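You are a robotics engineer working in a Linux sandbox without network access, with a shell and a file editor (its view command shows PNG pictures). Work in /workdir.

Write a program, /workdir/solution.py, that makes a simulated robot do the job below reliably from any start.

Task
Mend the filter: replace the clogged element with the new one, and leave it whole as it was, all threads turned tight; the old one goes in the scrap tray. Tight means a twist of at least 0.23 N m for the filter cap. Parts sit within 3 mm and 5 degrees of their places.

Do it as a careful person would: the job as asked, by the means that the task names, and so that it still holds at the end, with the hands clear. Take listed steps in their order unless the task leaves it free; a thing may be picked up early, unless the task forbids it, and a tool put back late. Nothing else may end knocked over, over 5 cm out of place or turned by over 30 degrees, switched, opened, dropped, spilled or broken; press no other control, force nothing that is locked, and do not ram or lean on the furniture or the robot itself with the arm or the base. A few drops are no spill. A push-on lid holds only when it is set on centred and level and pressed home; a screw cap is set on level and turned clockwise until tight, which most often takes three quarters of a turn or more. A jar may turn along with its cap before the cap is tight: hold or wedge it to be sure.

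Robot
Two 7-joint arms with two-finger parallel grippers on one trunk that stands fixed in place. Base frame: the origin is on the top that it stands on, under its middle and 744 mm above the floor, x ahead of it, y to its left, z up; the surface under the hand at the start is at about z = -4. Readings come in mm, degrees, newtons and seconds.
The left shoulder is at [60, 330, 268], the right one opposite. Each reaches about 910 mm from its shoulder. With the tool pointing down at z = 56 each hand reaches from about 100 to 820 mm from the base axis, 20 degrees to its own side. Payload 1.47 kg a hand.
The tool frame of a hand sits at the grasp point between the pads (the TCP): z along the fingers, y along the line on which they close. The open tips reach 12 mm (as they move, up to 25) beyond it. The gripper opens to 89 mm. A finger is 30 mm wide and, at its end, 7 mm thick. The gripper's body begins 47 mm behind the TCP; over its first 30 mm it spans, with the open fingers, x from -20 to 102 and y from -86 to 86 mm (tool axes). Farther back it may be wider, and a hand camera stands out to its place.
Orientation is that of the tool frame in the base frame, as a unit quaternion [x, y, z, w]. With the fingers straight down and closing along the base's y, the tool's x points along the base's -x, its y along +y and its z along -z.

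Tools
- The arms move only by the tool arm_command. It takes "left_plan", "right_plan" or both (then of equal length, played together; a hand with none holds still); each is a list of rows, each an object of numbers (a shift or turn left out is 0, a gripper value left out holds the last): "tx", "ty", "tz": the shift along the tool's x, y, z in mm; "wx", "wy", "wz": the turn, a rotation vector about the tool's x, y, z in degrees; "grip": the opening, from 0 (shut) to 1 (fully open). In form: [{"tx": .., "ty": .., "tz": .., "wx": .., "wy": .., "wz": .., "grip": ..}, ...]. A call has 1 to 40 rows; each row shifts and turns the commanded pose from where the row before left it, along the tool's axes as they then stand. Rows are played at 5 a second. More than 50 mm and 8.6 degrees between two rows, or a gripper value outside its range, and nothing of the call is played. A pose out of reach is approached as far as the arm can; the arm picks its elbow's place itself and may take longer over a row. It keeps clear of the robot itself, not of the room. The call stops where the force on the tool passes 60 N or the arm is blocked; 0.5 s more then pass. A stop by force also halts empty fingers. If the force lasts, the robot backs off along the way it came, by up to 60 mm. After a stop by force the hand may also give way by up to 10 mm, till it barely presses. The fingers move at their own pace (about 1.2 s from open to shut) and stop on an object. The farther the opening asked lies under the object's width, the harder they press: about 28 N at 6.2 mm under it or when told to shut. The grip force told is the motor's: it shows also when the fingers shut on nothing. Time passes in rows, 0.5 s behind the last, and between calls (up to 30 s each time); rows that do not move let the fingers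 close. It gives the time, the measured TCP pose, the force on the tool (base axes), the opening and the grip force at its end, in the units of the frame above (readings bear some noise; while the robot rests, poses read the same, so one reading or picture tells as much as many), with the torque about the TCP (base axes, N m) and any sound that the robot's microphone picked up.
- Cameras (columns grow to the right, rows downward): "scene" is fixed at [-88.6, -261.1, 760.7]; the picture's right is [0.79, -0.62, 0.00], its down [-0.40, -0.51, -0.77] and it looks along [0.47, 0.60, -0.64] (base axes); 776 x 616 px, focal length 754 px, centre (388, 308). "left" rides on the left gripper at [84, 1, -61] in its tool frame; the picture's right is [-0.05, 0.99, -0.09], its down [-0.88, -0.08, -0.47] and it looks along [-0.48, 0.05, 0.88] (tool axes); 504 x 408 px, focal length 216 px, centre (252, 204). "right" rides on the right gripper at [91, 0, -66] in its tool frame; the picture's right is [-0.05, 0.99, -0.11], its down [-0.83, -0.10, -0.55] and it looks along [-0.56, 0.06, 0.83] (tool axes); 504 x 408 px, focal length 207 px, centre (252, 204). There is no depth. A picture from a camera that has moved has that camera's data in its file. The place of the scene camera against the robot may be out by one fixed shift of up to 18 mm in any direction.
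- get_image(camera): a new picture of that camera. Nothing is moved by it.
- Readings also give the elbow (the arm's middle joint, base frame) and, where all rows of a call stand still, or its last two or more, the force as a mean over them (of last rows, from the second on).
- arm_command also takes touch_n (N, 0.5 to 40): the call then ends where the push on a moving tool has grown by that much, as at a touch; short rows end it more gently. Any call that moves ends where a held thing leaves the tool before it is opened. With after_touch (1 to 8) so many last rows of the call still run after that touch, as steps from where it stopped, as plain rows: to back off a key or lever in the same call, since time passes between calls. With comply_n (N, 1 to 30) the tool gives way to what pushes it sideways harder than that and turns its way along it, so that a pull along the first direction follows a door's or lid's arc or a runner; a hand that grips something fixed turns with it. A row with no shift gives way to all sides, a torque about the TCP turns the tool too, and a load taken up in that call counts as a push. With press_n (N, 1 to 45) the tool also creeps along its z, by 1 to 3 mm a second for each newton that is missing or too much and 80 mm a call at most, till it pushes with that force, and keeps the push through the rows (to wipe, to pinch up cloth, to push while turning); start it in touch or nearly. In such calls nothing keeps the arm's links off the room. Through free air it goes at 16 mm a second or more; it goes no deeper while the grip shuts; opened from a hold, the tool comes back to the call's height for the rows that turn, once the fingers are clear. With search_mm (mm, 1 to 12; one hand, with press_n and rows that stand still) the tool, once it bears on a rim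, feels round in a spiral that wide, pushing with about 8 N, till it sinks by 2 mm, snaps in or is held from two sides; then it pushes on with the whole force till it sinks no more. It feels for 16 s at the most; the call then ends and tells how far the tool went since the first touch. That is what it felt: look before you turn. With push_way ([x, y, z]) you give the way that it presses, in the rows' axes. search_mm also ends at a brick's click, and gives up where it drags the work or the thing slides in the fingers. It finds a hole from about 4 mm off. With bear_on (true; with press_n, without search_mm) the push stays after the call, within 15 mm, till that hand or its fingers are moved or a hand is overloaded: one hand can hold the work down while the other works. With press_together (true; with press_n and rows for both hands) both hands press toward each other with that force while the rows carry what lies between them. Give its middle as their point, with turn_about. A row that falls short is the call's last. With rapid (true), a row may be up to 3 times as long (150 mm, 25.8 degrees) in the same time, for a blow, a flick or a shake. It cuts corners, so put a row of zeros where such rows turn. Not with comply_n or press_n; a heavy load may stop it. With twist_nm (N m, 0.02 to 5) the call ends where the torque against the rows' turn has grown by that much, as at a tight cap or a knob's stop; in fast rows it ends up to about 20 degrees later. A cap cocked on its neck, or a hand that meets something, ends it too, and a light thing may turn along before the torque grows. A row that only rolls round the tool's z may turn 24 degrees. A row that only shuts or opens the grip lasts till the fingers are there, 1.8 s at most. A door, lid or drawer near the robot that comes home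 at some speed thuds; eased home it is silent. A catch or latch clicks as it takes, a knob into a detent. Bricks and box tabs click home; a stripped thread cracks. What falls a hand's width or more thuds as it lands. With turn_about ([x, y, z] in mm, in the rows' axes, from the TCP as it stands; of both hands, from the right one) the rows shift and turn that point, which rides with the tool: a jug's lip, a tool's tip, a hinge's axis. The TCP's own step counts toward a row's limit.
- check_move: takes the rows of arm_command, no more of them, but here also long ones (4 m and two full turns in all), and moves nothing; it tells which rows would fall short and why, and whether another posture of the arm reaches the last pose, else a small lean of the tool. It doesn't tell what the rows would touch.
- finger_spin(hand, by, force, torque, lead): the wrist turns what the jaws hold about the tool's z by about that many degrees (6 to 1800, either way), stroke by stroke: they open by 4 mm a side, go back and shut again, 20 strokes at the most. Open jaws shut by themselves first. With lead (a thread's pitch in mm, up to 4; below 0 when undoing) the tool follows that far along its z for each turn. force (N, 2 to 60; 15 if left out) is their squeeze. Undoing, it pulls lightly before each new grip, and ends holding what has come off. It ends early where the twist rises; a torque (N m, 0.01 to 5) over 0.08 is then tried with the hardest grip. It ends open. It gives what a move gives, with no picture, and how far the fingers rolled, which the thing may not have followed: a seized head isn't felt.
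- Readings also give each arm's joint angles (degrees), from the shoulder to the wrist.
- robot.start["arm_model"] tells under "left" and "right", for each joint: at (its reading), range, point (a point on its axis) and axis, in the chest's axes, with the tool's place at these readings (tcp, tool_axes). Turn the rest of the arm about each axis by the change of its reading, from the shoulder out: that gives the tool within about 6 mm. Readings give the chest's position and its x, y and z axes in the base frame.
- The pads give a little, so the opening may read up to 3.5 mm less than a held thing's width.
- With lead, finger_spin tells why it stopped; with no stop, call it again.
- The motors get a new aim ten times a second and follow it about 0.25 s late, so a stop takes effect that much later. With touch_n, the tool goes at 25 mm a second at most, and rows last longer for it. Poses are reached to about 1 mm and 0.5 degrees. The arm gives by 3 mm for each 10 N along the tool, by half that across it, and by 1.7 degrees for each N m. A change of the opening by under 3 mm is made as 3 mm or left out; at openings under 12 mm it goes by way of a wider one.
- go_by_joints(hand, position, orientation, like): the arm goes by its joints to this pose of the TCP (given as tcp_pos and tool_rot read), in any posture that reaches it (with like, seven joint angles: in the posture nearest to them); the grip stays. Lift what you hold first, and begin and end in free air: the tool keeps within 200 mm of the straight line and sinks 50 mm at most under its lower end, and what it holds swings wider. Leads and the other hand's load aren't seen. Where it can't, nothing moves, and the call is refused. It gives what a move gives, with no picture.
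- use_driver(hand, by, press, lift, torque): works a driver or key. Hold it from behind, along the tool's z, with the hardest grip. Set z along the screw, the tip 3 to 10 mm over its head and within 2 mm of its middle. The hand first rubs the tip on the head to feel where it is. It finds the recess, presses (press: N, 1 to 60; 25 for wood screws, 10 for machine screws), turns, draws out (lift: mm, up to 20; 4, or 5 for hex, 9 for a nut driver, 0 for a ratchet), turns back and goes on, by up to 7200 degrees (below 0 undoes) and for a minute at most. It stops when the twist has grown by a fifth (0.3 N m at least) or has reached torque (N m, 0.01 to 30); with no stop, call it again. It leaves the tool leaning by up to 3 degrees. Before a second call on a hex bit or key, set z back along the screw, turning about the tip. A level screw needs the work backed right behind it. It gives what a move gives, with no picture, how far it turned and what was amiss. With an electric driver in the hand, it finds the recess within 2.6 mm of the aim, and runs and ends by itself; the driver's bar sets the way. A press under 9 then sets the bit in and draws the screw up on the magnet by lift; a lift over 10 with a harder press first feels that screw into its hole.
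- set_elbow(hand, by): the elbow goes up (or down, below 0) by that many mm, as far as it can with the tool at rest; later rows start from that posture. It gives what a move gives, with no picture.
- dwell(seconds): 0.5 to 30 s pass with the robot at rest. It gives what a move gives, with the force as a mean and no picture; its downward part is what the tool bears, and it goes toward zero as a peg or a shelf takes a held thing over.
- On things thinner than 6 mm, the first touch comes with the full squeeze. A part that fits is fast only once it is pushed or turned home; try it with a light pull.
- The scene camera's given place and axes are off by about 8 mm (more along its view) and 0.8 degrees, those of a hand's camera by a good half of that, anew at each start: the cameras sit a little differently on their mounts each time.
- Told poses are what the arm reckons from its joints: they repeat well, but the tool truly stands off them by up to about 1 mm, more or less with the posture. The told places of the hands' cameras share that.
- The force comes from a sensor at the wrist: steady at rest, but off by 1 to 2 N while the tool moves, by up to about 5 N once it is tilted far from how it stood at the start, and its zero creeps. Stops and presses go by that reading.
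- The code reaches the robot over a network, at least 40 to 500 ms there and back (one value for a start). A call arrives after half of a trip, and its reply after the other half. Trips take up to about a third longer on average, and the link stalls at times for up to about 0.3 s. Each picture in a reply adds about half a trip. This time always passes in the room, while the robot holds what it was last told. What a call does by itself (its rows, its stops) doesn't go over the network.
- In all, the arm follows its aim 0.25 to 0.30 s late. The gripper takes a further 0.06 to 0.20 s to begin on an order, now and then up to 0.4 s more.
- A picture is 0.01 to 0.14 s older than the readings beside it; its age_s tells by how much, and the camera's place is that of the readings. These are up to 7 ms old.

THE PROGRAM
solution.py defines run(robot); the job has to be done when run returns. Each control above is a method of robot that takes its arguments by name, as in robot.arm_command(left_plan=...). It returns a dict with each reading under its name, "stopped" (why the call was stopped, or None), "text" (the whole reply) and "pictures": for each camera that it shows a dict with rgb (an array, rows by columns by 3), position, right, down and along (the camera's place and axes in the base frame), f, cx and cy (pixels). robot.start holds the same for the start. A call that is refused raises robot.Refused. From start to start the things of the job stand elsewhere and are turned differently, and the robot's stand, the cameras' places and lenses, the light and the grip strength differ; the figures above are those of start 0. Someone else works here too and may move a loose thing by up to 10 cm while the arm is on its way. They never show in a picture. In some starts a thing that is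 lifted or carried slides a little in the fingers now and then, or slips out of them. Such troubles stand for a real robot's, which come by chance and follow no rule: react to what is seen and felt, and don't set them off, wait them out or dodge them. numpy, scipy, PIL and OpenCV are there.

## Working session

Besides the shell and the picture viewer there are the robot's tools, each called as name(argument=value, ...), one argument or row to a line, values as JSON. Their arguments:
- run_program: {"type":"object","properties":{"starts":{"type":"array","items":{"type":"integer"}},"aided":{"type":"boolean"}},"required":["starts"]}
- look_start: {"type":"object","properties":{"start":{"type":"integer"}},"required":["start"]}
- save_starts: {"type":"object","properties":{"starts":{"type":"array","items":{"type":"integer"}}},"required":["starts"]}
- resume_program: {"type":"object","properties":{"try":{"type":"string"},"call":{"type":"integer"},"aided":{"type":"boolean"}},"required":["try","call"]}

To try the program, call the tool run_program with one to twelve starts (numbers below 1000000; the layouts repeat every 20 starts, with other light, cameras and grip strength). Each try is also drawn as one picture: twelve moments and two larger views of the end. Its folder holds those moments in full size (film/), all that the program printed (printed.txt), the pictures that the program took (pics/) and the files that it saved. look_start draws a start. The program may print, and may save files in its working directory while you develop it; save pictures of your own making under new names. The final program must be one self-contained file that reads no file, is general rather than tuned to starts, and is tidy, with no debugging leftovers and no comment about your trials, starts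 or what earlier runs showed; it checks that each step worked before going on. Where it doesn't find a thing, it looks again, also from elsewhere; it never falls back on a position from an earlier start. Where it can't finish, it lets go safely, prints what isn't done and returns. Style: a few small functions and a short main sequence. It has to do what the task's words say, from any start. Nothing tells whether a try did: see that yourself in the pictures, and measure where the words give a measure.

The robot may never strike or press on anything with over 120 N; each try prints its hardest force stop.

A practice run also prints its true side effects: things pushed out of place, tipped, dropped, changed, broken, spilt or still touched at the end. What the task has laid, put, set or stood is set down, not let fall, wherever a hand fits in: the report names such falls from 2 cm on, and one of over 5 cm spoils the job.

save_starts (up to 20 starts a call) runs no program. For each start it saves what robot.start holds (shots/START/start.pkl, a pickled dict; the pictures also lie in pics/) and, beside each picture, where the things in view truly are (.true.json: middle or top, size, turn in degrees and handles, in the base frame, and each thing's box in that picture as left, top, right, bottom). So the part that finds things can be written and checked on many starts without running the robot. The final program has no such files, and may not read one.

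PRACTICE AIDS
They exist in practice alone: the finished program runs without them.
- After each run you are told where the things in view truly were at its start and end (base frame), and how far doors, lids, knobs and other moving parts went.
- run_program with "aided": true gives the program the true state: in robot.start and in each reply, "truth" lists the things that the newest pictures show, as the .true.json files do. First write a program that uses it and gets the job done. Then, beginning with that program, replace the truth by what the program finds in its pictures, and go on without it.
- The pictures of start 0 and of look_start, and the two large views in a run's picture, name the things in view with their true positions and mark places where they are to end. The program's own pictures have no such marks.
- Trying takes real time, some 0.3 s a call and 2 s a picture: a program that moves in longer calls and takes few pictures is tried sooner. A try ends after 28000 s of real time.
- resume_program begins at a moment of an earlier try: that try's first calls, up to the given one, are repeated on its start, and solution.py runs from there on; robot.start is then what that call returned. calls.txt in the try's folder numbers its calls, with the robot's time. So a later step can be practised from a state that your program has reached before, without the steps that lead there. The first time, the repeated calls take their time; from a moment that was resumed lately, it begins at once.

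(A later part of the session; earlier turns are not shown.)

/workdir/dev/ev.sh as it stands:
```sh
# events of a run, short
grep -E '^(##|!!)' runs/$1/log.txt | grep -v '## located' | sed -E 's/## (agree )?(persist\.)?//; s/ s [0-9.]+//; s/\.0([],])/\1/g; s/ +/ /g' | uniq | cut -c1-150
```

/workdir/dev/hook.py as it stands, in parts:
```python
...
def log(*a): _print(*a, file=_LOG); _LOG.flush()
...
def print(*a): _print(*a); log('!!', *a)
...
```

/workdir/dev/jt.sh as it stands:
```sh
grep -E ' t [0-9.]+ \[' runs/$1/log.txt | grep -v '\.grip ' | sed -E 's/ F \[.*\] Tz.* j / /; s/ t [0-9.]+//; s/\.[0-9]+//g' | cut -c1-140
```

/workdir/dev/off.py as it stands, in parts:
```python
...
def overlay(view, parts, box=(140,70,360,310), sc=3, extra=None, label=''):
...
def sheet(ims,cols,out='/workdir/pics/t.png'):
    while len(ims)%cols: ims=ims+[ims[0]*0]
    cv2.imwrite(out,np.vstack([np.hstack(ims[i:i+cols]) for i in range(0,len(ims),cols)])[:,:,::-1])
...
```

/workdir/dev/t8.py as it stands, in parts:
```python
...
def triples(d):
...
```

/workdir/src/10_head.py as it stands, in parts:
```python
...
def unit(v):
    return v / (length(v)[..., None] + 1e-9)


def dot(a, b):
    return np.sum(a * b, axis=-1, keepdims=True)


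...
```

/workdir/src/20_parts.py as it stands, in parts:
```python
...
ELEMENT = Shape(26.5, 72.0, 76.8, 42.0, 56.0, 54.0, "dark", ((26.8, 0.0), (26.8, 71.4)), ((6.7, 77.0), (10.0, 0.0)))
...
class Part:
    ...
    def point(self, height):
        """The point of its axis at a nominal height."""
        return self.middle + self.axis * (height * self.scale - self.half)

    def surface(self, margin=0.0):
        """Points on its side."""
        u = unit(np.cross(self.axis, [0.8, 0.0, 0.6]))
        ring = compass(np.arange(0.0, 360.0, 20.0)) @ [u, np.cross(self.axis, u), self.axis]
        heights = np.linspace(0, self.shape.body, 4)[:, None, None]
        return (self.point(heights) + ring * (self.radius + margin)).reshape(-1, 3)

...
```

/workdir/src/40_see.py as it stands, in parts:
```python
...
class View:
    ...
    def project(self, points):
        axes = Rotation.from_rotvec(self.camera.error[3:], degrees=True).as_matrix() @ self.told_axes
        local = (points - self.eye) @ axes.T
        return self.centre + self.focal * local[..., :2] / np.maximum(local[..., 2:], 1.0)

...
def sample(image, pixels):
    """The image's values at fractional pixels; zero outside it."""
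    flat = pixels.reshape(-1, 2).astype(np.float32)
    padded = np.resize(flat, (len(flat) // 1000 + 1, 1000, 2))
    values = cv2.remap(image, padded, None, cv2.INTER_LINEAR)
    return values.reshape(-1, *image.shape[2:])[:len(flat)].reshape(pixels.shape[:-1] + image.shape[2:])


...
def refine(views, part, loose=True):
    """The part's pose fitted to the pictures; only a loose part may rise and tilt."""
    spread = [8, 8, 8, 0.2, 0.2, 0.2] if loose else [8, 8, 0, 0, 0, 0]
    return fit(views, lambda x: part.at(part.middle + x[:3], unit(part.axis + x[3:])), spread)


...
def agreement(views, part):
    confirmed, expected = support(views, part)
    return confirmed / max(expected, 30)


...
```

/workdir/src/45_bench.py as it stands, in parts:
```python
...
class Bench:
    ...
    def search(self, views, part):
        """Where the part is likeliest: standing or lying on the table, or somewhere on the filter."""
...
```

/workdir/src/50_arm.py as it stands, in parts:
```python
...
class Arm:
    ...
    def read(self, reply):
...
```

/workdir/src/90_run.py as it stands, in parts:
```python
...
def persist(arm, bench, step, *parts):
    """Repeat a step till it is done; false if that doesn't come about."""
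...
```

run_program(
  starts=[1,3,4,5,7,9,11,13,15,17],
  aided=true,
)

```text
start 1: the program ran to its end; ended at 1128 s after 498 calls; force stops 0; side effects: none; picture: runs/017_start1/film.png
truly, at the start (base frame, mm): new element middle [220.0, 249.0, 37.0], turned -85.0 degrees; filter cap middle [245.0, 57.0, 109.0], turned -93.0 degrees; diesel scrap top [258.0, -142.0, 3.0], turned -64.0 degrees; leaflet middle [534.0, -79.0, 135.0], turned -99.0 degrees; scrap tray middle [258.0, -142.0, 11.0], turned -64.0 degrees
truly, at the end (base frame, mm): new element middle [245.0, 57.0, 78.0], turned -33.0 degrees; filter cap middle [245.0, 57.0, 109.0], turned -70.0 degrees; clogged element middle [260.0, -145.0, 41.0], turned -114.0 degrees; diesel scrap top [258.0, -142.0, 3.0], turned -64.0 degrees; scrap tray middle [258.0, -142.0, 11.0], turned -64.0 degrees; leaflet middle [534.0, -79.0, 135.0], turned -99.0 degrees
Trying again: the arm fell short
Trying again: the retainer isn't between the fingers
The filter is mended.

start 3: the program ran to its end; ended at 830 s after 490 calls; force stops 0; side effects: none; picture: runs/017_start3/film.png
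truly, at the start (base frame, mm): new element middle [204.0, 47.0, 33.0], turned 153.0 degrees; filter cap middle [318.0, -91.0, 113.0], turned -129.0 degrees; diesel scrap top [164.0, -174.0, -5.0], turned -53.0 degrees; leaflet middle [545.0, -92.0, 120.0], turned -107.0 degrees
truly, at the end (base frame, mm): new element middle [319.0, -90.0, 77.0], turned 126.0 degrees; filter cap middle [318.0, -91.0, 110.0], turned -98.0 degrees; clogged element middle [165.0, -175.0, 36.0], turned -114.0 degrees; diesel scrap top [165.0, -173.0, -5.0], turned -53.0 degrees; leaflet middle [545.0, -92.0, 120.0], turned -107.0 degrees; scrap tray middle [165.0, -173.0, 3.0], turned -53.0 degrees
Trying again: the cap isn't between the fingers
The filter is mended.

start 4: the program ran to its end; ended at 857 s after 461 calls; force stops 0; side effects: none; picture: runs/017_start4/film.png
truly, at the start (base frame, mm): new element middle [117.0, 116.0, 28.0], turned 55.0 degrees; filter cap middle [274.0, 120.0, 96.0], turned -86.0 degrees; diesel scrap top [135.0, -2.0, -3.0], turned -95.0 degrees; leaflet middle [491.0, 187.0, 130.0], turned -90.0 degrees
truly, at the end (base frame, mm): filter cap middle [274.0, 120.0, 96.0], turned -45.0 degrees; clogged element middle [130.0, -5.0, 33.0], turned -148.0 degrees; diesel scrap top [135.0, -1.0, -3.0], turned -95.0 degrees; leaflet middle [491.0, 187.0, 130.0], turned -90.0 degrees; scrap tray middle [135.0, -1.0, 6.0], turned -95.0 degrees
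The filter is mended.

start 5: the program ran to its end; ended at 819 s after 472 calls; force stops 0; side effects: none; picture: runs/017_start5/film.png
truly, at the start (base frame, mm): new element middle [352.0, 145.0, 32.0], turned -95.0 degrees; filter cap middle [311.0, 35.0, 102.0], turned -81.0 degrees; diesel scrap top [257.0, -143.0, -1.0], turned -96.0 degrees; scrap tray middle [257.0, -143.0, 8.0], turned -96.0 degrees; leaflet middle [612.0, 63.0, 119.0], turned -68.0 degrees
truly, at the end (base frame, mm): new element middle [311.0, 35.0, 73.0], turned -14.0 degrees; filter cap middle [311.0, 35.0, 102.0], turned -148.0 degrees; clogged element middle [255.0, -144.0, 36.0], turned -91.0 degrees; diesel scrap top [257.0, -143.0, -1.0], turned -96.0 degrees; scrap tray middle [257.0, -143.0, 8.0], turned -96.0 degrees; leaflet middle [612.0, 63.0, 119.0], turned -68.0 degrees
Trying again: the hand met something on its way to the new element
The filter is mended.

start 7: the program ran to its end; ended at 952 s after 465 calls; force stops 0; side effects: none; picture: runs/017_start7/film.png
truly, at the start (base frame, mm): new element middle [291.0, 237.0, 36.0], turned -55.0 degrees; filter cap middle [293.0, 33.0, 113.0], turned -93.0 degrees; diesel scrap top [175.0, -171.0, 0.0], turned -69.0 degrees; leaflet middle [506.0, 109.0, 132.0], turned -91.0 degrees; scrap tray middle [175.0, -171.0, 8.0], turned -69.0 degrees
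truly, at the end (base frame, mm): new element middle [294.0, 34.0, 80.0], turned -51.0 degrees; filter cap middle [293.0, 33.0, 113.0], turned -13.0 degrees; clogged element middle [175.0, -174.0, 40.0], turned 158.0 degrees; diesel scrap top [175.0, -171.0, 0.0], turned -69.0 degrees; leaflet middle [506.0, 109.0, 132.0], turned -91.0 degrees; scrap tray middle [175.0, -171.0, 8.0], turned -69.0 degrees
The filter is mended.

start 9: the program ran to its end; ended at 1013 s after 512 calls; force stops 0; side effects: none; picture: runs/017_start9/film.png
truly, at the start (base frame, mm): new element middle [291.0, 277.0, 32.0], turned -120.0 degrees; filter cap middle [258.0, 139.0, 106.0], turned -88.0 degrees; diesel scrap top [160.0, -12.0, -2.0], turned -104.0 degrees; leaflet middle [500.0, 159.0, 133.0], turned -92.0 degrees; scrap tray middle [160.0, -12.0, 6.0], turned -104.0 degrees
truly, at the end (base frame, mm): new element middle [259.0, 139.0, 75.0], turned -122.0 degrees; filter cap middle [258.0, 139.0, 106.0], turned -139.0 degrees; clogged element middle [160.0, -10.0, 36.0], turned -83.0 degrees; diesel scrap top [160.0, -12.0, -2.0], turned -104.0 degrees; leaflet middle [500.0, 159.0, 133.0], turned -92.0 degrees; scrap tray middle [160.0, -12.0, 6.0], turned -104.0 degrees
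Trying again: the strainer isn't between the fingers
Trying again: stopped in row 6 (right hand): the held thing left the tool; the commanded pose is now the measured one
The filter is mended.

start 11: the program ran to its end; ended at 944 s after 476 calls; force stops 0; side effects: none; picture: runs/017_start11/film.png
truly, at the start (base frame, mm): new element middle [418.0, -11.0, 33.0], turned 7.0 degrees; filter cap middle [535.0, 25.0, 107.0], turned 111.0 degrees; diesel scrap top [798.0, -21.0, -1.0], turned -35.0 degrees
truly, at the end (base frame, mm): new element middle [535.0, 25.0, 75.0], turned 17.0 degrees; filter cap middle [535.0, 25.0, 106.0], turned 176.0 degrees; clogged element middle [806.0, -19.0, 37.0], turned 49.0 degrees; diesel scrap top [798.0, -21.0, -1.0], turned -35.0 degrees; leaflet middle [631.0, 284.0, 129.0], turned 5.0 degrees; scrap tray middle [798.0, -21.0, 7.0], turned -35.0 degrees
Trying again: stopped in row 5 (right hand): the held thing left the tool; the commanded pose is now the measured one
The filter is mended.

start 13: the program ran to its end; ended at 904 s after 524 calls; force stops 0; side effects: none; picture: runs/017_start13/film.png
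truly, at the start (base frame, mm): new element middle [178.0, 124.0, 38.0], turned 15.0 degrees; filter cap middle [243.0, 20.0, 113.0], turned 31.0 degrees; diesel scrap top [118.0, -168.0, 3.0], turned -94.0 degrees; leaflet middle [523.0, 116.0, 130.0], turned -107.0 degrees
truly, at the end (base frame, mm): new element middle [243.0, 21.0, 80.0], turned 129.0 degrees; filter cap middle [243.0, 20.0, 112.0], turned 164.0 degrees; clogged element middle [115.0, -170.0, 42.0], turned -109.0 degrees; diesel scrap top [118.0, -167.0, 3.0], turned -94.0 degrees; leaflet middle [523.0, 116.0, 130.0], turned -107.0 degrees; scrap tray middle [118.0, -167.0, 12.0], turned -94.0 degrees
Trying again: the new element isn't between the fingers
Trying again: the retainer slid in the fingers
The filter is mended.

start 15: the program ran to its end; ended at 915 s after 463 calls; force stops 0; side effects: none; picture: runs/017_start15/film.png
truly, at the start (base frame, mm): new element middle [256.0, 356.0, 28.0], turned -51.0 degrees; filter cap middle [278.0, 147.0, 98.0], turned 122.0 degrees; diesel scrap top [375.0, -18.0, -4.0], turned -80.0 degrees; scrap tray middle [375.0, -18.0, 4.0], turned -80.0 degrees; leaflet middle [580.0, 102.0, 116.0], turned -92.0 degrees
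truly, at the end (base frame, mm): new element middle [278.0, 147.0, 67.0], turned -118.0 degrees; filter cap middle [278.0, 147.0, 96.0], turned -35.0 degrees; clogged element middle [375.0, -20.0, 32.0], turned 37.0 degrees; diesel scrap top [375.0, -18.0, -4.0], turned -80.0 degrees; scrap tray middle [375.0, -18.0, 4.0], turned -80.0 degrees; leaflet middle [580.0, 102.0, 116.0], turned -92.0 degrees
The filter is mended.

start 17: the program ran to its end; ended at 850 s after 462 calls; force stops 0; side effects: none; picture: runs/017_start17/film.png
truly, at the start (base frame, mm): new element middle [163.0, 180.0, 31.0], turned -108.0 degrees; filter cap middle [314.0, 94.0, 105.0], turned -93.0 degrees; diesel scrap top [287.0, -111.0, -4.0], turned -119.0 degrees; leaflet middle [565.0, -48.0, 119.0], turned -82.0 degrees; scrap tray middle [287.0, -111.0, 4.0], turned -119.0 degrees
truly, at the end (base frame, mm): new element middle [314.0, 94.0, 74.0], turned -112.0 degrees; filter cap middle [314.0, 94.0, 105.0], turned 176.0 degrees; clogged element middle [290.0, -110.0, 35.0], turned -108.0 degrees; diesel scrap top [287.0, -111.0, -4.0], turned -119.0 degrees; leaflet middle [565.0, -48.0, 119.0], turned -82.0 degrees; scrap tray middle [287.0, -111.0, 4.0], turned -119.0 degrees
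The filter is mended.
```

```bash
cd /workdir && mkdir -p bak && cat src/*.py > bak/v1.py && cat > dev/st.py <<'E'
import re,glob,sys,numpy as np,collections
A=collections.defaultdict(list); L=collections.defaultdict(list); W=collections.defaultdict(list)
for d in sorted(sum([glob.glob('/workdir/runs/'+a+'*') for a in sys.argv[1:]],[])):
    last=None; fmax=0; search=0; prev=''; z=0
    for l in open(d+'/log.txt'):
        m=re.match(r'## agree \S*?\.?(\w+)\.(\w+) (.*) foot \[(.*?)\] tilt (\S+) s (\S+) A (\S+) \| true (.*)',l)
        if m:
            last=m[3]; t=eval(m[8]); f=np.array(m[4].split(),float)
            if t is None: t=(f[:2],[f[2]],0)
            if t[2]<5 and float(m[7])>.5 and m[2]=='locate': A[m[3]].append([float(m[7]),float(m[5]),np.hypot(*(f[:2]-t[0])),f[2]-t[1][0]])
            elif m[2]!='measure_filter' or float(m[7])<.75: print(d[-8:],re.sub(' +',' ',l[9:].strip())[:150])
        m=re.match(r'## lower (\S+) \[(.*?)\]',l)
        if m: v=np.array(m[2].split(),float); L[last,'install' in prev].append([v[2],np.hypot(*v[:2])])
        m=re.search(r' F (\[.*?\])',l)
        if m: fmax=max(fmax,np.linalg.norm(eval(m[1])))
        if re.match(r'\d+ persist.install t',l): print(d[-8:],'SEARCH',last)
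        if 'out of reach' in l: print(d[-8:],l.split(' F ')[0],l[l.index('{'):][60:170].strip())
        prev=l
    if fmax>10: print(d[-8:],'fmax',round(fmax))
np.set_printoptions(precision=2,suppress=True)
for k,v in A.items(): print(k,len(v),'A,tilt,dxy,dz min',np.min(v,0),'max',np.max(v,0))
for k,v in L.items(): print(k,len(v),'dz,dxy min',np.min(v,0),'max',np.max(v,0))
E
python dev/st.py 017; for s in 1 3 5 9 11 13; do echo == $s; bash dev/ev.sh 017_start$s | grep -A2 -B1 'Trying'; done
```

```text
7_start1 SEARCH new element
7_start1 SEARCH strainer
7_start1 persist.install.locate retainer foot [ 74.31 137.77 0.53] tilt 94.2 s 0.976 A 0.13 | true ([21.0, 143.0], [-1.0, 12.0], 0)
7_start1 fmax 14
_start13 persist.install.locate new element foot [190.37 160.26 17.71] tilt 81.1 s 1.004 A 0.11 | true ([118.0, 185.0], [-1.0, 77.0], 0)
_start13 install.set_aside.check_hold retainer foot [ 399.74 -168.69 293.81] tilt 34.1 s 1.004 A 0.80 | true ([400.0, -169.0], [279.0, 318.0], 34)
_start13 install.set_aside.check_hold retainer foot [ 400.48 -169.77 293.68] tilt 0.3 s 1.004 A 0.15 | true ([400.0, -169.0], [279.0, 318.0], 34)
7_start3 SEARCH new element
7_start3 persist.install.locate cap foot [373.19 75.75 32.05] tilt 65.0 s 1.057 A 0.22 | true ([415.0, 33.0], [-8.0, 97.0], 0)
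7_start5 persist.install.locate new element foot [317.99 171.01 -12.96] tilt 20.3 s 0.960 A 0.17 | true ([308.0, 185.0], [-5.0, 69.0], 0)
7_start9 persist.install.locate strainer foot [292.06 -91.02 -7.51] tilt 2.1 s 1.007 A 0.05 | true ([375.0, -154.0], [-7.0, 11.0], 0)
cap 33 A,tilt,dxy,dz min [ 0.71  0.    0.15 -0.35] max [0.95 0.3  1.7  1.48]
retainer 42 A,tilt,dxy,dz min [ 0.92  0.2   0.09 -0.73] max [ 0.99 33.5   2.56  2.8 ]
strainer 41 A,tilt,dxy,dz min [ 0.84  0.    0.06 -0.69] max [0.96 1.3  1.66 1.6 ]
clogged element 20 A,tilt,dxy,dz min [ 0.73  0.    0.25 -0.27] max [0.92 1.7  2.55 2.05]
new element 22 A,tilt,dxy,dz min [ 0.81  0.    0.13 -0.39] max [0.96 0.7  1.59 1.27]
('cap', False) 10 dz,dxy min [-1.04  0.23] max [0.95 1.33]
('retainer', False) 11 dz,dxy min [-1.36  0.3 ] max [2.25 1.39]
('strainer', False) 10 dz,dxy min [-1.05  0.43] max [-0.21  1.01]
('clogged element', False) 10 dz,dxy min [-0.85  0.18] max [7.41 1.79]
('new element', True) 10 dz,dxy min [0.27 0.19] max [16.02  0.91]
('strainer', True) 10 dz,dxy min [0.21 0.41] max [2.82 1.2 ]
('retainer', True) 10 dz,dxy min [0.1  0.31] max [1.51 1.17]
('cap', True) 10 dz,dxy min [-1.04  0.01] max [1.83 0.58]
== 1
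lower 13.2 [ 0.02 0.33 13.2 ]
!! Trying again: the arm fell short
install.locate new element foot [244.72 56.18 41.27] tilt 0.1 A 0.88 | true ([245, 56], [40, 116], 0)
install.locate strainer foot [ 500.4 -430.07 -0.1 ] tilt 0.7 A 0.94 | true ([500, -430], [-1, 16], 0)
--
install.locate retainer foot [100.46 149.89 -0.24] tilt 0.8 A 0.98 | true ([101, 150], [-1, 12], 0)
!! Trying again: the retainer isn't between the fingers
install.locate retainer foot [ 74.31 137.77 0.53] tilt 94.2 A 0.13 | true ([21, 143], [-1, 12], 0)
install.locate retainer foot [ 20.9 142.81 -0.78] tilt 3.2 A 0.98 | true ([21, 143], [-1, 12], 0)
== 3
install.locate cap foot [380.6 90.39 -7.42] tilt 0.0 A 0.90 | true ([381, 90], [-8, 97], 0)
!! Trying again: the cap isn't between the fingers
install.locate cap foot [373.19 75.75 32.05] tilt 65.0 A 0.22 | true ([415, 33], [-8, 97], 0)
install.locate cap foot [414.93 33.28 -7.95] tilt 0.1 A 0.82 | true ([415, 33], [-8, 97], 0)
== 5
install.locate new element foot [352.25 143.6 -5.33] tilt 0.1 A 0.92 | true ([352, 145], [-5, 69], 0)
!! Trying again: the hand met something on its way to the new element
install.locate new element foot [317.99 171.01 -12.96] tilt 20.3 A 0.17 | true ([308, 185], [-5, 69], 0)
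install.locate new element foot [308.45 183.52 -5.39] tilt 0.3 A 0.92 | true ([308, 185], [-5, 69], 0)
== 9
install.locate strainer foot [301.13 -89.71 -5.7 ] tilt 1.0 A 0.95 | true ([301, -90], [-7, 11], 0)
!! Trying again: the strainer isn't between the fingers
install.locate strainer foot [292.06 -91.02 -7.51] tilt 2.1 A 0.05 | true ([375, -154], [-7, 11], 0)
install.locate strainer foot [ 375.8 -153.72 -6.42] tilt 1.3 A 0.94 | true ([375, -154], [-7, 11], 0)
--
install.locate cap foot [ 500.15 -169.69 -5.68] tilt 0.1 A 0.94 | true ([500, -170], [-7, 93], 0)
!! Trying again: stopped in row 6 (right hand): the held thing left the tool; the commanded pose is now the measured one
install.locate cap foot [ 490.64 -169.52 -5.88] tilt 0.1 A 0.95 | true ([490, -170], [-7, 93], 0)
lower -0.39 [-0.29 0.07 -0.39]
== 11
stock new element foot [418.95 -11.3 -9.33] tilt 3.9 | true ([418, -11], [-5, 72], 0)
!! Trying again: stopped in row 5 (right hand): the held thing left the tool; the commanded pose is now the measured one
park.locate cap foot [535.21 24.77 66.74] tilt 0.3 A 0.83 | true ([535, 25], [66, 164], 0)
lower -1.04 [ 0.58 -0.17 -1.04]
== 13
install.locate new element foot [179.4 123.95 -0.41] tilt 0.1 A 0.92 | true ([178, 124], [-1, 77], 0)
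!! Trying again: the new element isn't between the fingers
install.locate new element foot [190.37 160.26 17.71] tilt 81.1 A 0.11 | true ([118, 185], [-1, 77], 0)
install.locate new element foot [119.59 184.98 -0.22] tilt 0.1 A 0.96 | true ([118, 185], [-1, 77], 0)
--
install.set_aside.check_hold retainer foot [ 400.48 -169.77 293.68] tilt 0.3 A 0.15 | true ([400, -169], [279, 318], 34)
!! Trying again: the retainer slid in the fingers
lower 2.25 [ 0.63 -0.09 2.25]
install.locate retainer foot [ 538.82 -230.54 -0.4 ] tilt 1.5 A 0.96 | true ([538, -229], [-1, 12], 0)
```

```bash
cd /workdir && for s in 1 3; do grep -E '^## (stock cap|located)' runs/017_start$s/log.txt | sed -E 's/ s [0-9.]+//; s/\.0([],])/\1/g; s/ +/ /g; s/tilt 0.0//' | cut -c11-140; grep -B4 -A3 -E '^[0-9]+ persist.install t' runs/017_start$s/log.txt | cut -c1-420 | sed -E 's/stopped in row/STOP/; s/\(right hand\)//; s/the force on the tool change.*//'; done; grep -B4 -A4 'lower 7.41' runs/017_start11/log.txt | cut -c1-200
```

```text
ap foot [245.28 56.56 60.89]  top -0.4586398650021444 cam [ 4.31 -3.46 -3.96 0.43 0.05 0.17] | true ([245, 57], [60, 157], 0)
 cap foot [339.45 210.76 -0.46]  | true ([340, 211], [-1, 96], 0)
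 retainer foot [245.1 56.61 122.53]  | true ([245, 57], [123, 136], 0)
 retainer foot [100.43 149.79 -0.46]  | true ([101, 150], [-1, 12], 0)
 strainer foot [245.13 56.47 110.82]  | true ([245, 57], [111, 128], 0)
 strainer foot [ 500.55 -429.86 -0.46]  | true ([500, -430], [-1, 16], 0)
 clogged element foot [245.16 56.55 40.54]  | true ([245, 57], [40, 116], 0)
 clogged element foot [ 260.27 -145.14 4.13]  | true ([260, -145], [3, 79], 0)
 new element foot [219.6 248.8 -0.46]  | true ([220, 249], [-1, 75], 0)
 new element foot [244.82 56.19 40.54]  | true ([245, 56], [40, 116], 0)
 strainer foot [ 500.53 -429.86 -0.46]  | true ([500, -430], [-1, 16], 0)
 strainer foot [244.35 57.28 110.82]  | true ([244, 57], [111, 128], 0)
 retainer foot [100.34 149.91 -0.46]  | true ([101, 150], [-1, 12], 0)
 retainer foot [ 21.22 142.88 -0.46]  | true ([21, 143], [-1, 12], 0)
 retainer foot [245.65 56.98 122.53]  | true ([246, 57], [123, 136], 0)
 cap foot [339.56 210.72 -0.46]  | true ([340, 211], [-1, 96], 0)
 cap foot [245.13 56.59 68.85]  | true ([245, 57], [69, 165], 0)
267 persist.install.check_hold PIC
268 persist.install.lower t 583.1 [245.6, 56.2, 125.4] F [0.3, -0.1, 0.2] Tz 0.0 w 52.2 27.2 j [55, 1, 9, 134, 0, 45, 0]  
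269 persist.install.lower t 585.3 [245.4, 57.1, 119.1] F [0.0, 0.1, 0.2] Tz 0.02 w 52.2 27.1 j [55, 2, 9, 135, -1, 44, 0] STOP 6 : 
## lower 13.2 [ 0.02  0.33 13.2 ]
270 persist.install t 604.2 [244.4, 56.0, 105.9] F [9.1, 3.5, 5.4] Tz 0.03 w 52.2 27.3 j [54, 2, 10, 137, -1, 40, 1]  {'the right tool went since the first touch': '[-1.3, -0.7, 0.2]'}
271 install.release.grip t 606.2 [244.2, 55.9, 105.9] F [-0.1, -0.2, 0.5] Tz 0.01 w 65.9 0.1 j [54, 2, 10, 137, -1, 40, 1]  
272 persist.install.release t 608.5 [238.9, 52.8, 140.1] F [0.2, 0.0, 0.5] Tz 0.0 w 65.9 0.2 j [54, -2, 11, 135, 1, 47, 0]  
!! Trying again: the arm fell short
--
315 persist.install.lower t 716.0 [245.9, 56.7, 157.7] F [0.0, -0.1, 0.1] Tz -0.01 w 45.9 27.3 j [48, -3, 17, 132, 1, 50, -1]  
316 persist.install.lower t 717.5 [245.2, 56.2, 156.0] F [0.0, 0.1, 0.1] Tz 0.0 w 45.9 27.5 j [48, -3, 17, 132, 2, 50, -2]  
317 persist.install.lower t 720.8 [244.9, 56.6, 139.0] F [-0.1, -0.2, 0.3] Tz 0.0 w 45.9 27.2 j [48, -1, 17, 134, 0, 47, 0] STOP 12 : 
## lower 2.82 [-0.09  0.65  2.82]
318 persist.install t 738.7 [244.1, 57.8, 136.3] F [1.2, -8.5, 11.3] Tz -0.02 w 45.5 26.7 j [47, 0, 18, 134, 0, 47, -1]  {'the right tool went since the first touch': '[-0.8, 0.4, -1.0]'}
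319 install.release.grip t 740.8 [244.0, 57.8, 136.3] F [0.3, -0.4, 0.4] Tz 0.0 w 59.9 0.1 j [47, 0, 18, 134, 0, 47, -1]  
320 persist.install.release t 743.1 [243.2, 59.9, 172.7] F [0.2, 0.1, 0.1] Tz 0.0 w 59.9 0.2 j [47, -4, 18, 131, 2, 53, -2]  
321 inspect.approach.reaches CHECK every row is in reach
ap foot [318.26 -90.66 61.88]  top -8.458639865002144 cam [-1.05 -1.23 -2.28 -0.34 0.02 0.4 ] | true ([318, -91], [61, 166], 0)
 cap foot [380.7 90.52 -8.46]  | true ([381, 90], [-8, 97], 0)
 retainer foot [318.38 -90.91 124.67]  | true ([318, -91], [126, 140], 0)
 retainer foot [260. 170.35 -8.46]  | true ([260, 170], [-8, 5], 0)
 strainer foot [318.27 -90.6 111.99]  | true ([318, -91], [113, 131], 0)
 strainer foot [240.19 270.49 -8.46]  | true ([241, 270], [-8, 10], 0)
 clogged element foot [318.58 -90.66 35.92]  | true ([318, -91], [36, 118], 0)
 clogged element foot [ 165.34 -174.56 -3.11]  | true ([165, -175], [-5, 77], 0)
 new element foot [204.22 46.69 -8.46]  | true ([204, 47], [-8, 74], 0)
 new element foot [318.71 -90.58 35.92]  | true ([319, -91], [36, 118], 0)
 strainer foot [240.21 270.37 -8.46]  | true ([241, 270], [-8, 10], 0)
 strainer foot [318.04 -90.27 111.99]  | true ([318, -90], [113, 131], 0)
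 retainer foot [260.09 170.53 -8.46]  | true ([260, 170], [-8, 5], 0)
 retainer foot [318.25 -91.06 124.67]  | true ([318, -91], [126, 140], 0)
 cap foot [380.59 90.41 -8.46]  | true ([381, 90], [-8, 97], 0)
 cap foot [414.9 33.18 -8.46]  | true ([415, 33], [-8, 97], 0)
 cap foot [318.77 -90.75 66.56]  | true ([318, -91], [67, 172], 0)
261 persist.install.check_hold PIC
262 persist.install.lower t 438.6 [318.8, -90.8, 124.7] F [-0.3, -0.4, -0.4] Tz -0.01 w 57.1 27.2 j [44, -14, -2, 150, 0, 43, 0]  
263 persist.install.lower t 440.2 [319.0, -90.3, 121.2] F [-0.8, -0.8, -0.2] Tz -0.01 w 57.1 27.3 j [44, -13, -1, 150, 0, 43, 0] STOP 5 : 
## lower 16.02 [ 0.38  0.03 16.02]
264 persist.install t 443.6 [318.5, -91.1, 105.6] F [-0.4, -0.3, 0.4] Tz -0.01 w 57.1 27.2 j [44, -11, -2, 151, 0, 39, 0] STOP 3 : it sank and bears again, or i {'the right tool went since the first touch': '[-0.5, -0.8, -15.5]'}
265 install.release.grip t 444.9 [318.5, -91.1, 105.5] F [-0.2, -0.2, -0.1] Tz -0.01 w 71.1 0.0 j [44, -11, -2, 151, 0, 39, 0]  
266 persist.install.release t 446.7 [318.0, -91.3, 145.6] F [-0.3, -0.4, -0.2] Tz -0.02 w 71.1 0.0 j [44, -16, -1, 148, 0, 48, 0]  
267 inspect.approach.reaches CHECK every row is in reach
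```

```bash
cd /workdir && python - <<'E'
import cv2,glob,numpy as np
rows=[]
for s in (13,1,11):
    fs=sorted(glob.glob(f'runs/017_start{s}/map*.png'))[:4]
    rows.append(np.hstack([cv2.resize(cv2.imread(f),None,fx=1.4,fy=1.4,interpolation=cv2.INTER_NEAREST) for f in fs]))
cv2.imwrite('pics/t.png',np.vstack(rows))
E
```

```text
(no output)
```

View /workdir/pics/t.png

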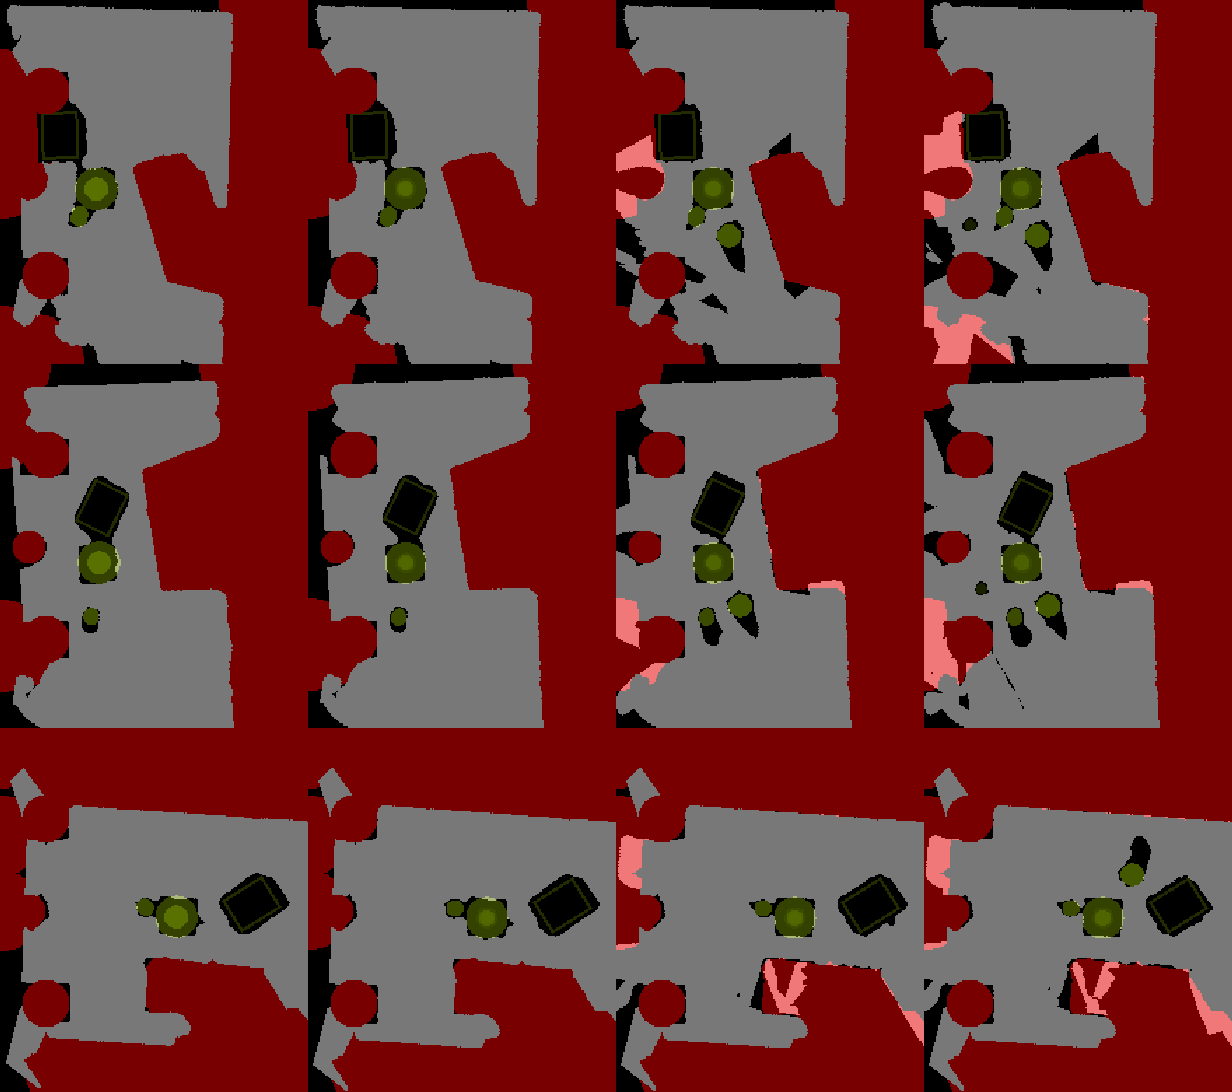

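```bash
cd /workdir && grep -l 'lower 7.41' runs/017*/log.txt; grep -h -B12 -A3 'lower 7.41' runs/017*/log.txt | grep -v CHECK | cut -c1-170; for d in runs/017*; do echo -n "$d: "; grep -B1 'check_hold PIC' $d/log.txt | grep -oE ' t [0-9.]+ \[[^]]*\]' | sed -E 's/ t [0-9.]+ //; s/\.[0-9]//g; s/ //g' | tr '\n' ' '; echo; done
```

```text
runs/017_start5/log.txt
205 scrap.pick.approach t 348.4 [311.3, 34.2, 126.7] F [0.4, -0.1, 0.0] Tz 0.01 w 88.7 0.0 j [31, 3, 25, 132, -1, 46, 1]  
206 pick.close_on.grip t 349.7 [311.3, 34.3, 126.8] F [0.3, -0.1, -0.5] Tz 0.01 w 72.0 0.0 j [31, 3, 25, 132, -1, 46, 1]  
207 scrap.pick.close_on t 351.2 [310.4, 33.7, 116.8] F [0.4, -0.5, -0.1] Tz 0.0 w 72.0 0.1 j [31, 4, 25, 132, -3, 44, 2]  
208 scrap.pick.close_on t 353.6 [310.3, 33.6, 98.2] F [0.6, 0.0, -0.5] Tz 0.01 w 72.0 0.1 j [31, 6, 24, 133, -4, 41, 3]  
209 close_on.grips.grip t 355.8 [310.4, 33.6, 98.4] F [0.4, 0.1, -0.5] Tz 0.01 w 50.4 27.6 j [31, 6, 24, 133, -4, 41, 3]  
211 scrap.carry_to.approach t 359.0 [310.7, 33.6, 178.5] F [0.4, 0.0, -1.1] Tz 0.0 w 50.4 27.1 j [30, -2, 25, 128, 1, 55, -1]  
212 scrap.carry_to.approach t 361.5 [254.3, -145.0, 177.3] F [0.4, -0.2, -1.1] Tz 0.0 w 50.4 27.7 j [33, -40, 10, 159, 8, 60, -6]  
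213 check_hold.grips.grip t 362.4 [254.3, -144.9, 177.2] F [0.5, -0.1, -1.2] Tz 0.0 w 50.4 27.4 j [33, -40, 10, 159, 8, 60, -6]  
214 persist.scrap.check_hold PIC
215 scrap.set_down.lower t 368.2 [254.9, -144.9, 81.5] F [0.1, -0.2, -0.8] Tz 0.01 w 50.4 27.1 j [33, -25, 12, 168, 8, 37, -6]  
216 scrap.set_down.lower t 370.4 [255.3, -145.1, 69.5] F [0.6, -0.4, -0.3] Tz 0.0 w 50.4 26.8 j [33, -22, 12, 169, 9, 33, -7] stopped in row 8 (right hand): the force on 
## lower 7.41 [ 0.33 -0.07  7.41]
217 set_down.release.grip t 371.8 [255.3, -145.1, 69.5] F [0.4, -0.1, -0.3] Tz 0.0 w 64.8 0.0 j [33, -22, 12, 169, 9, 33, -7]  
218 scrap.set_down.release t 373.7 [255.1, -145.0, 109.9] F [0.3, -0.3, -0.3] Tz 0.0 w 64.8 0.0 j [33, -31, 11, 166, 9, 44, -7]  
runs/017_start1: [339,210,271] [99,148,177] [499,-429,346] [260,-144,184] [245,56,185] [245,56,344] [245,56,266] [244,58,270] 
runs/017_start11: [640,-129,266] [379,89,262] [300,172,270] [800,-21,179] [534,24,180] [536,25,270] [535,24,261] [535,25,267] 
runs/017_start13: [299,190,272] [59,150,266] [599,-190,342] [118,-168,276] [242,19,184] [242,17,346] [401,-170,324] [525,-232,159] [243,20,347] [244,20,272] 
runs/017_start15: [120,149,260] [200,9,168] [561,-208,340] [375,-20,176] [274,146,174] [278,147,337] [277,146,169] [277,147,249] 
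runs/017_start17: [260,270,276] [140,50,179] [561,-368,337] [289,-109,177] [313,94,177] [313,93,337] [315,95,179] [313,93,276] 
runs/017_start3: [380,90,280] [260,169,178] [239,269,167] [166,-172,179] [318,-90,181] [319,-89,161] [317,-91,175] [317,-90,279] 
runs/017_start4: [480,-130,418] [239,249,160] [299,-50,148] [130,-5,175] [273,119,174] [273,118,149] [273,119,162] [274,120,421] 
runs/017_start5: [240,210,264] [439,-70,170] [460,-169,159] [254,-144,177] [310,34,177] [310,35,158] [310,34,171] [311,34,263] 
runs/017_start7: [140,149,285] [441,-229,344] [540,-329,342] [175,-172,183] [290,34,183] [293,33,342] [293,33,342] [292,32,434] 
runs/017_start9: [500,-169,429] [80,148,179] [299,-89,159] [159,-9,179] [258,139,179] [258,138,321] [257,139,180] [257,139,427] 
```

```bash
cd /workdir && cat > dev/t9.py <<'E'
exec(open('/workdir/dev/t8.py').read().split("if __name__")[0])
ims=[]
for d in sorted(glob.glob('/workdir/runs/01[57]*')):
    out=[]
    for n,b,part,o,views in triples(d):
        if part.shape is not ELEMENT: continue
        part=refine(views,part)
        if agreement(views,part)<.5: continue
        vals=[]
        for v in views:
            P=part.surface()[18:54]; N=unit(P-part.middle-part.axis*dot(P-part.middle,part.axis)); P=P[dot(N,unit(v.eye-P))[:,0]>.15]
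            uv=v.project(P); uv=uv[sample(v.clear,uv)>.99]
            if len(uv): vals.append(sample(v.rgb,uv))
        c=np.vstack(vals).mean(0); out.append('%s %.2f'%(part.name[:3],c[0]/c[2]))
        if len(ims)<16 and len(out)<5 and d[-1] in '1579':
            u=views[1].project(part.middle).astype(int); ims.append(overlay(views[1],[],(u[0]-60,max(u[1]-60,0),u[0]+60,max(u[1]-60,0)+120),1.5,label=part.name))
    print(d[-8:],out)
sheet(ims,8)
E
python dev/t9.py
```

```text
Traceback (most recent call last):
  File "/workdir/dev/t9.py", line 14, in <module>
    c=np.vstack(vals).mean(0); out.append('%s %.2f'%(part.name[:3],c[0]/c[2]))
      ~~~~~~~~~^^^^^^
ValueError: need at least one array to concatenate
```

View /workdir/pics/t.png

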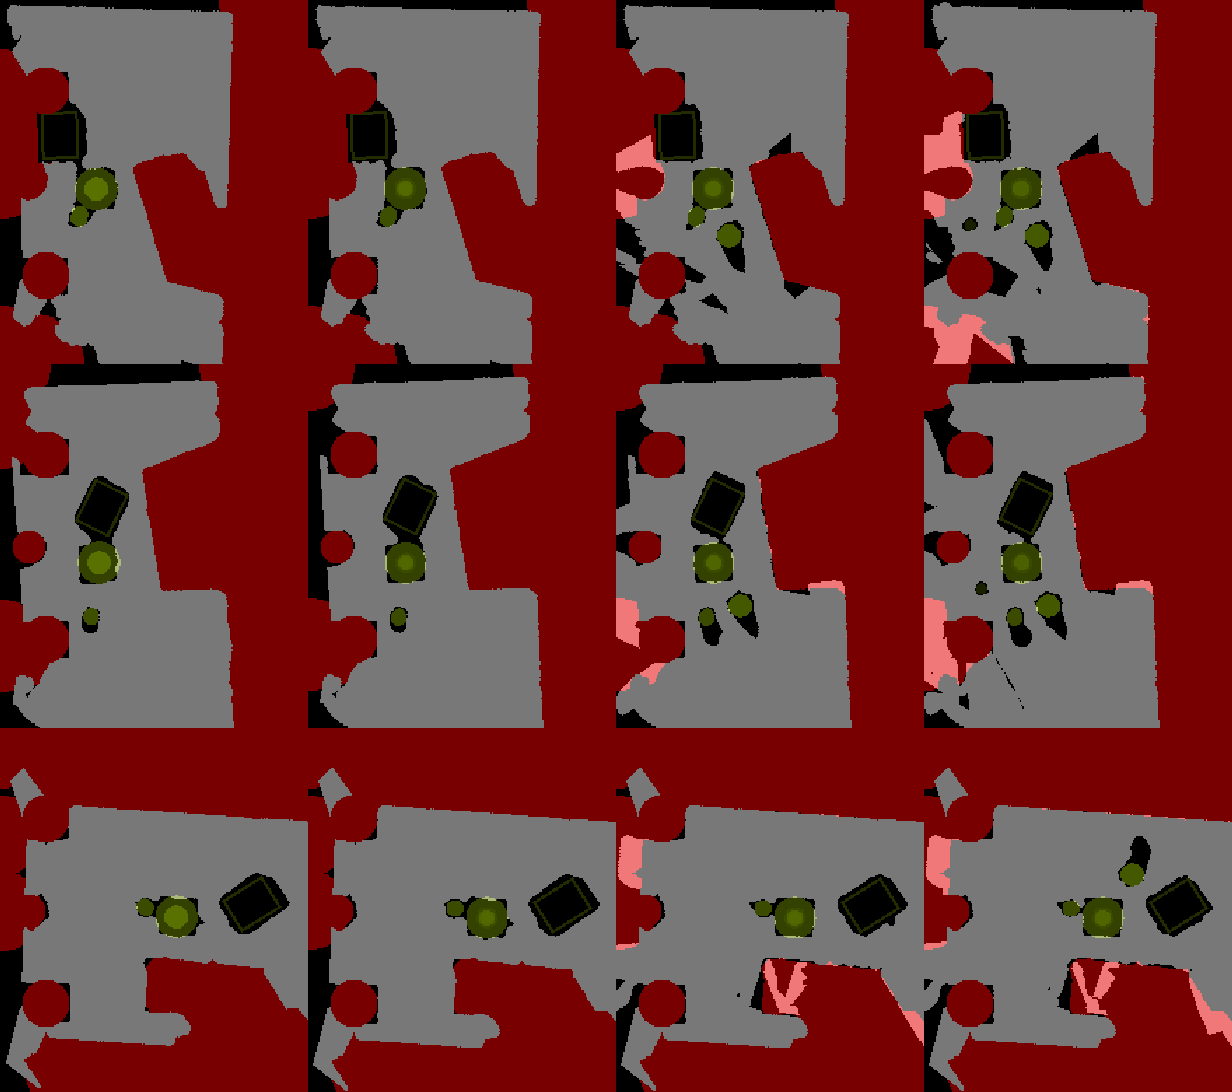

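```bash
cd /workdir && python - <<'E'
s=open('dev/t9.py').read()
i=s.index("            P=part.surface"); j=s.index("        c=np.vstack")
s=s[:i]+"""            sight=v.eye-part.middle
            vals.append(sample(v.rgb,v.project(part.point(np.arange(40.,64)[:,None])+part.radius*unit(sight-part.axis*(sight@part.axis)))))
"""+s[j:]
open('dev/t9.py','w').write(s)
E
python dev/t9.py
```

```text
_start12 ['clo 1.43', 'clo 1.12', 'new 2.27', 'new 2.38']
5_start2 ['clo 1.79', 'clo 1.18', 'new 3.22', 'new 3.41']
7_start1 ['clo 2.45', 'clo 2.35', 'new 5.37', 'new 5.15']
_start11 ['clo 1.65', 'clo 1.59', 'new 2.93', 'new 3.18']
_start13 ['clo 1.58', 'clo 1.11', 'new 3.12', 'new 3.66', 'new 2.28', 'new 3.41']
_start15 ['clo 1.47', 'clo 1.43', 'new 2.03', 'new 3.66']
_start17 ['clo 1.49', 'clo 1.59', 'new 2.32', 'new 2.78']
7_start3 ['clo 1.75', 'clo 1.77', 'new 3.20', 'new 2.67']
7_start4 ['clo 1.74', 'clo 1.32', 'new 2.33', 'new 2.42']
7_start5 ['clo 2.19', 'clo 1.85', 'new 6.22', 'new 5.13', 'new 6.27', 'new 6.43']
7_start7 ['clo 1.35', 'clo 1.59', 'new 2.56', 'new 2.24']
7_start9 ['clo 1.62', 'clo 1.64', 'new 2.17', 'new 2.81']
```

View /workdir/pics/t.png

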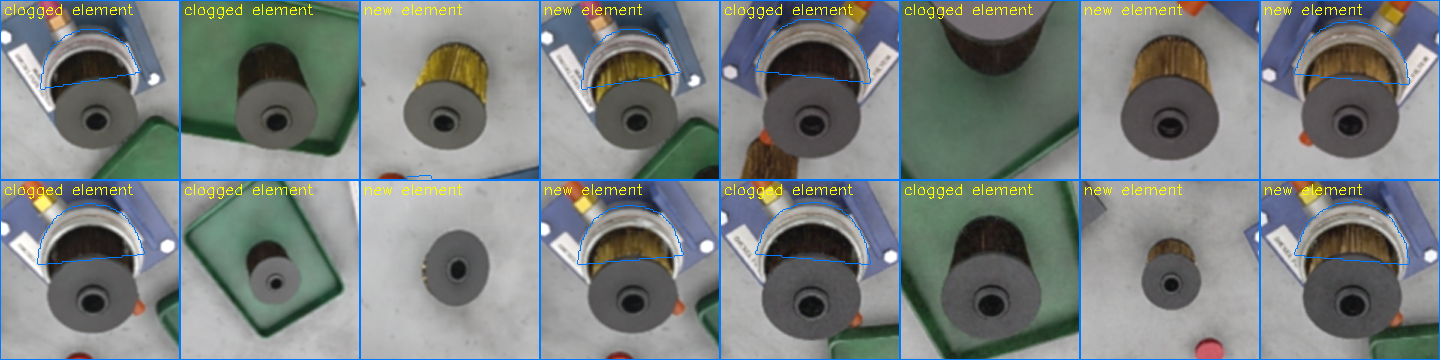

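```bash
cd /workdir && sed -i "s/c=np.vstack(vals).mean(0); out.append('%s %.2f'%(part.name\[:3\],c\[0\]\/c\[2\]))/out.append('%s %.2f'%(part.name[:3],max(np.mean(v@[1,0,-1]) for v in vals)))/" dev/t9.py && python dev/t9.py
```

```text
_start12 ['clo 0.05', 'clo 0.02', 'new 0.25', 'new 0.24']
5_start2 ['clo 0.06', 'clo 0.04', 'new 0.26', 'new 0.26']
7_start1 ['clo 0.11', 'clo 0.09', 'new 0.49', 'new 0.41']
_start11 ['clo 0.05', 'clo 0.04', 'new 0.35', 'new 0.35']
_start13 ['clo 0.09', 'clo 0.05', 'new 0.33', 'new 0.22', 'new 0.28', 'new 0.36']
_start15 ['clo 0.04', 'clo 0.04', 'new 0.24', 'new 0.34']
_start17 ['clo 0.04', 'clo 0.04', 'new 0.23', 'new 0.30']
7_start3 ['clo 0.07', 'clo 0.07', 'new 0.41', 'new 0.29']
7_start4 ['clo 0.08', 'clo 0.04', 'new 0.27', 'new 0.36']
7_start5 ['clo 0.08', 'clo 0.07', 'new 0.42', 'new 0.38', 'new 0.40', 'new 0.39']
7_start7 ['clo 0.04', 'clo 0.04', 'new 0.26', 'new 0.27']
7_start9 ['clo 0.05', 'clo 0.06', 'new 0.24', 'new 0.31']
```

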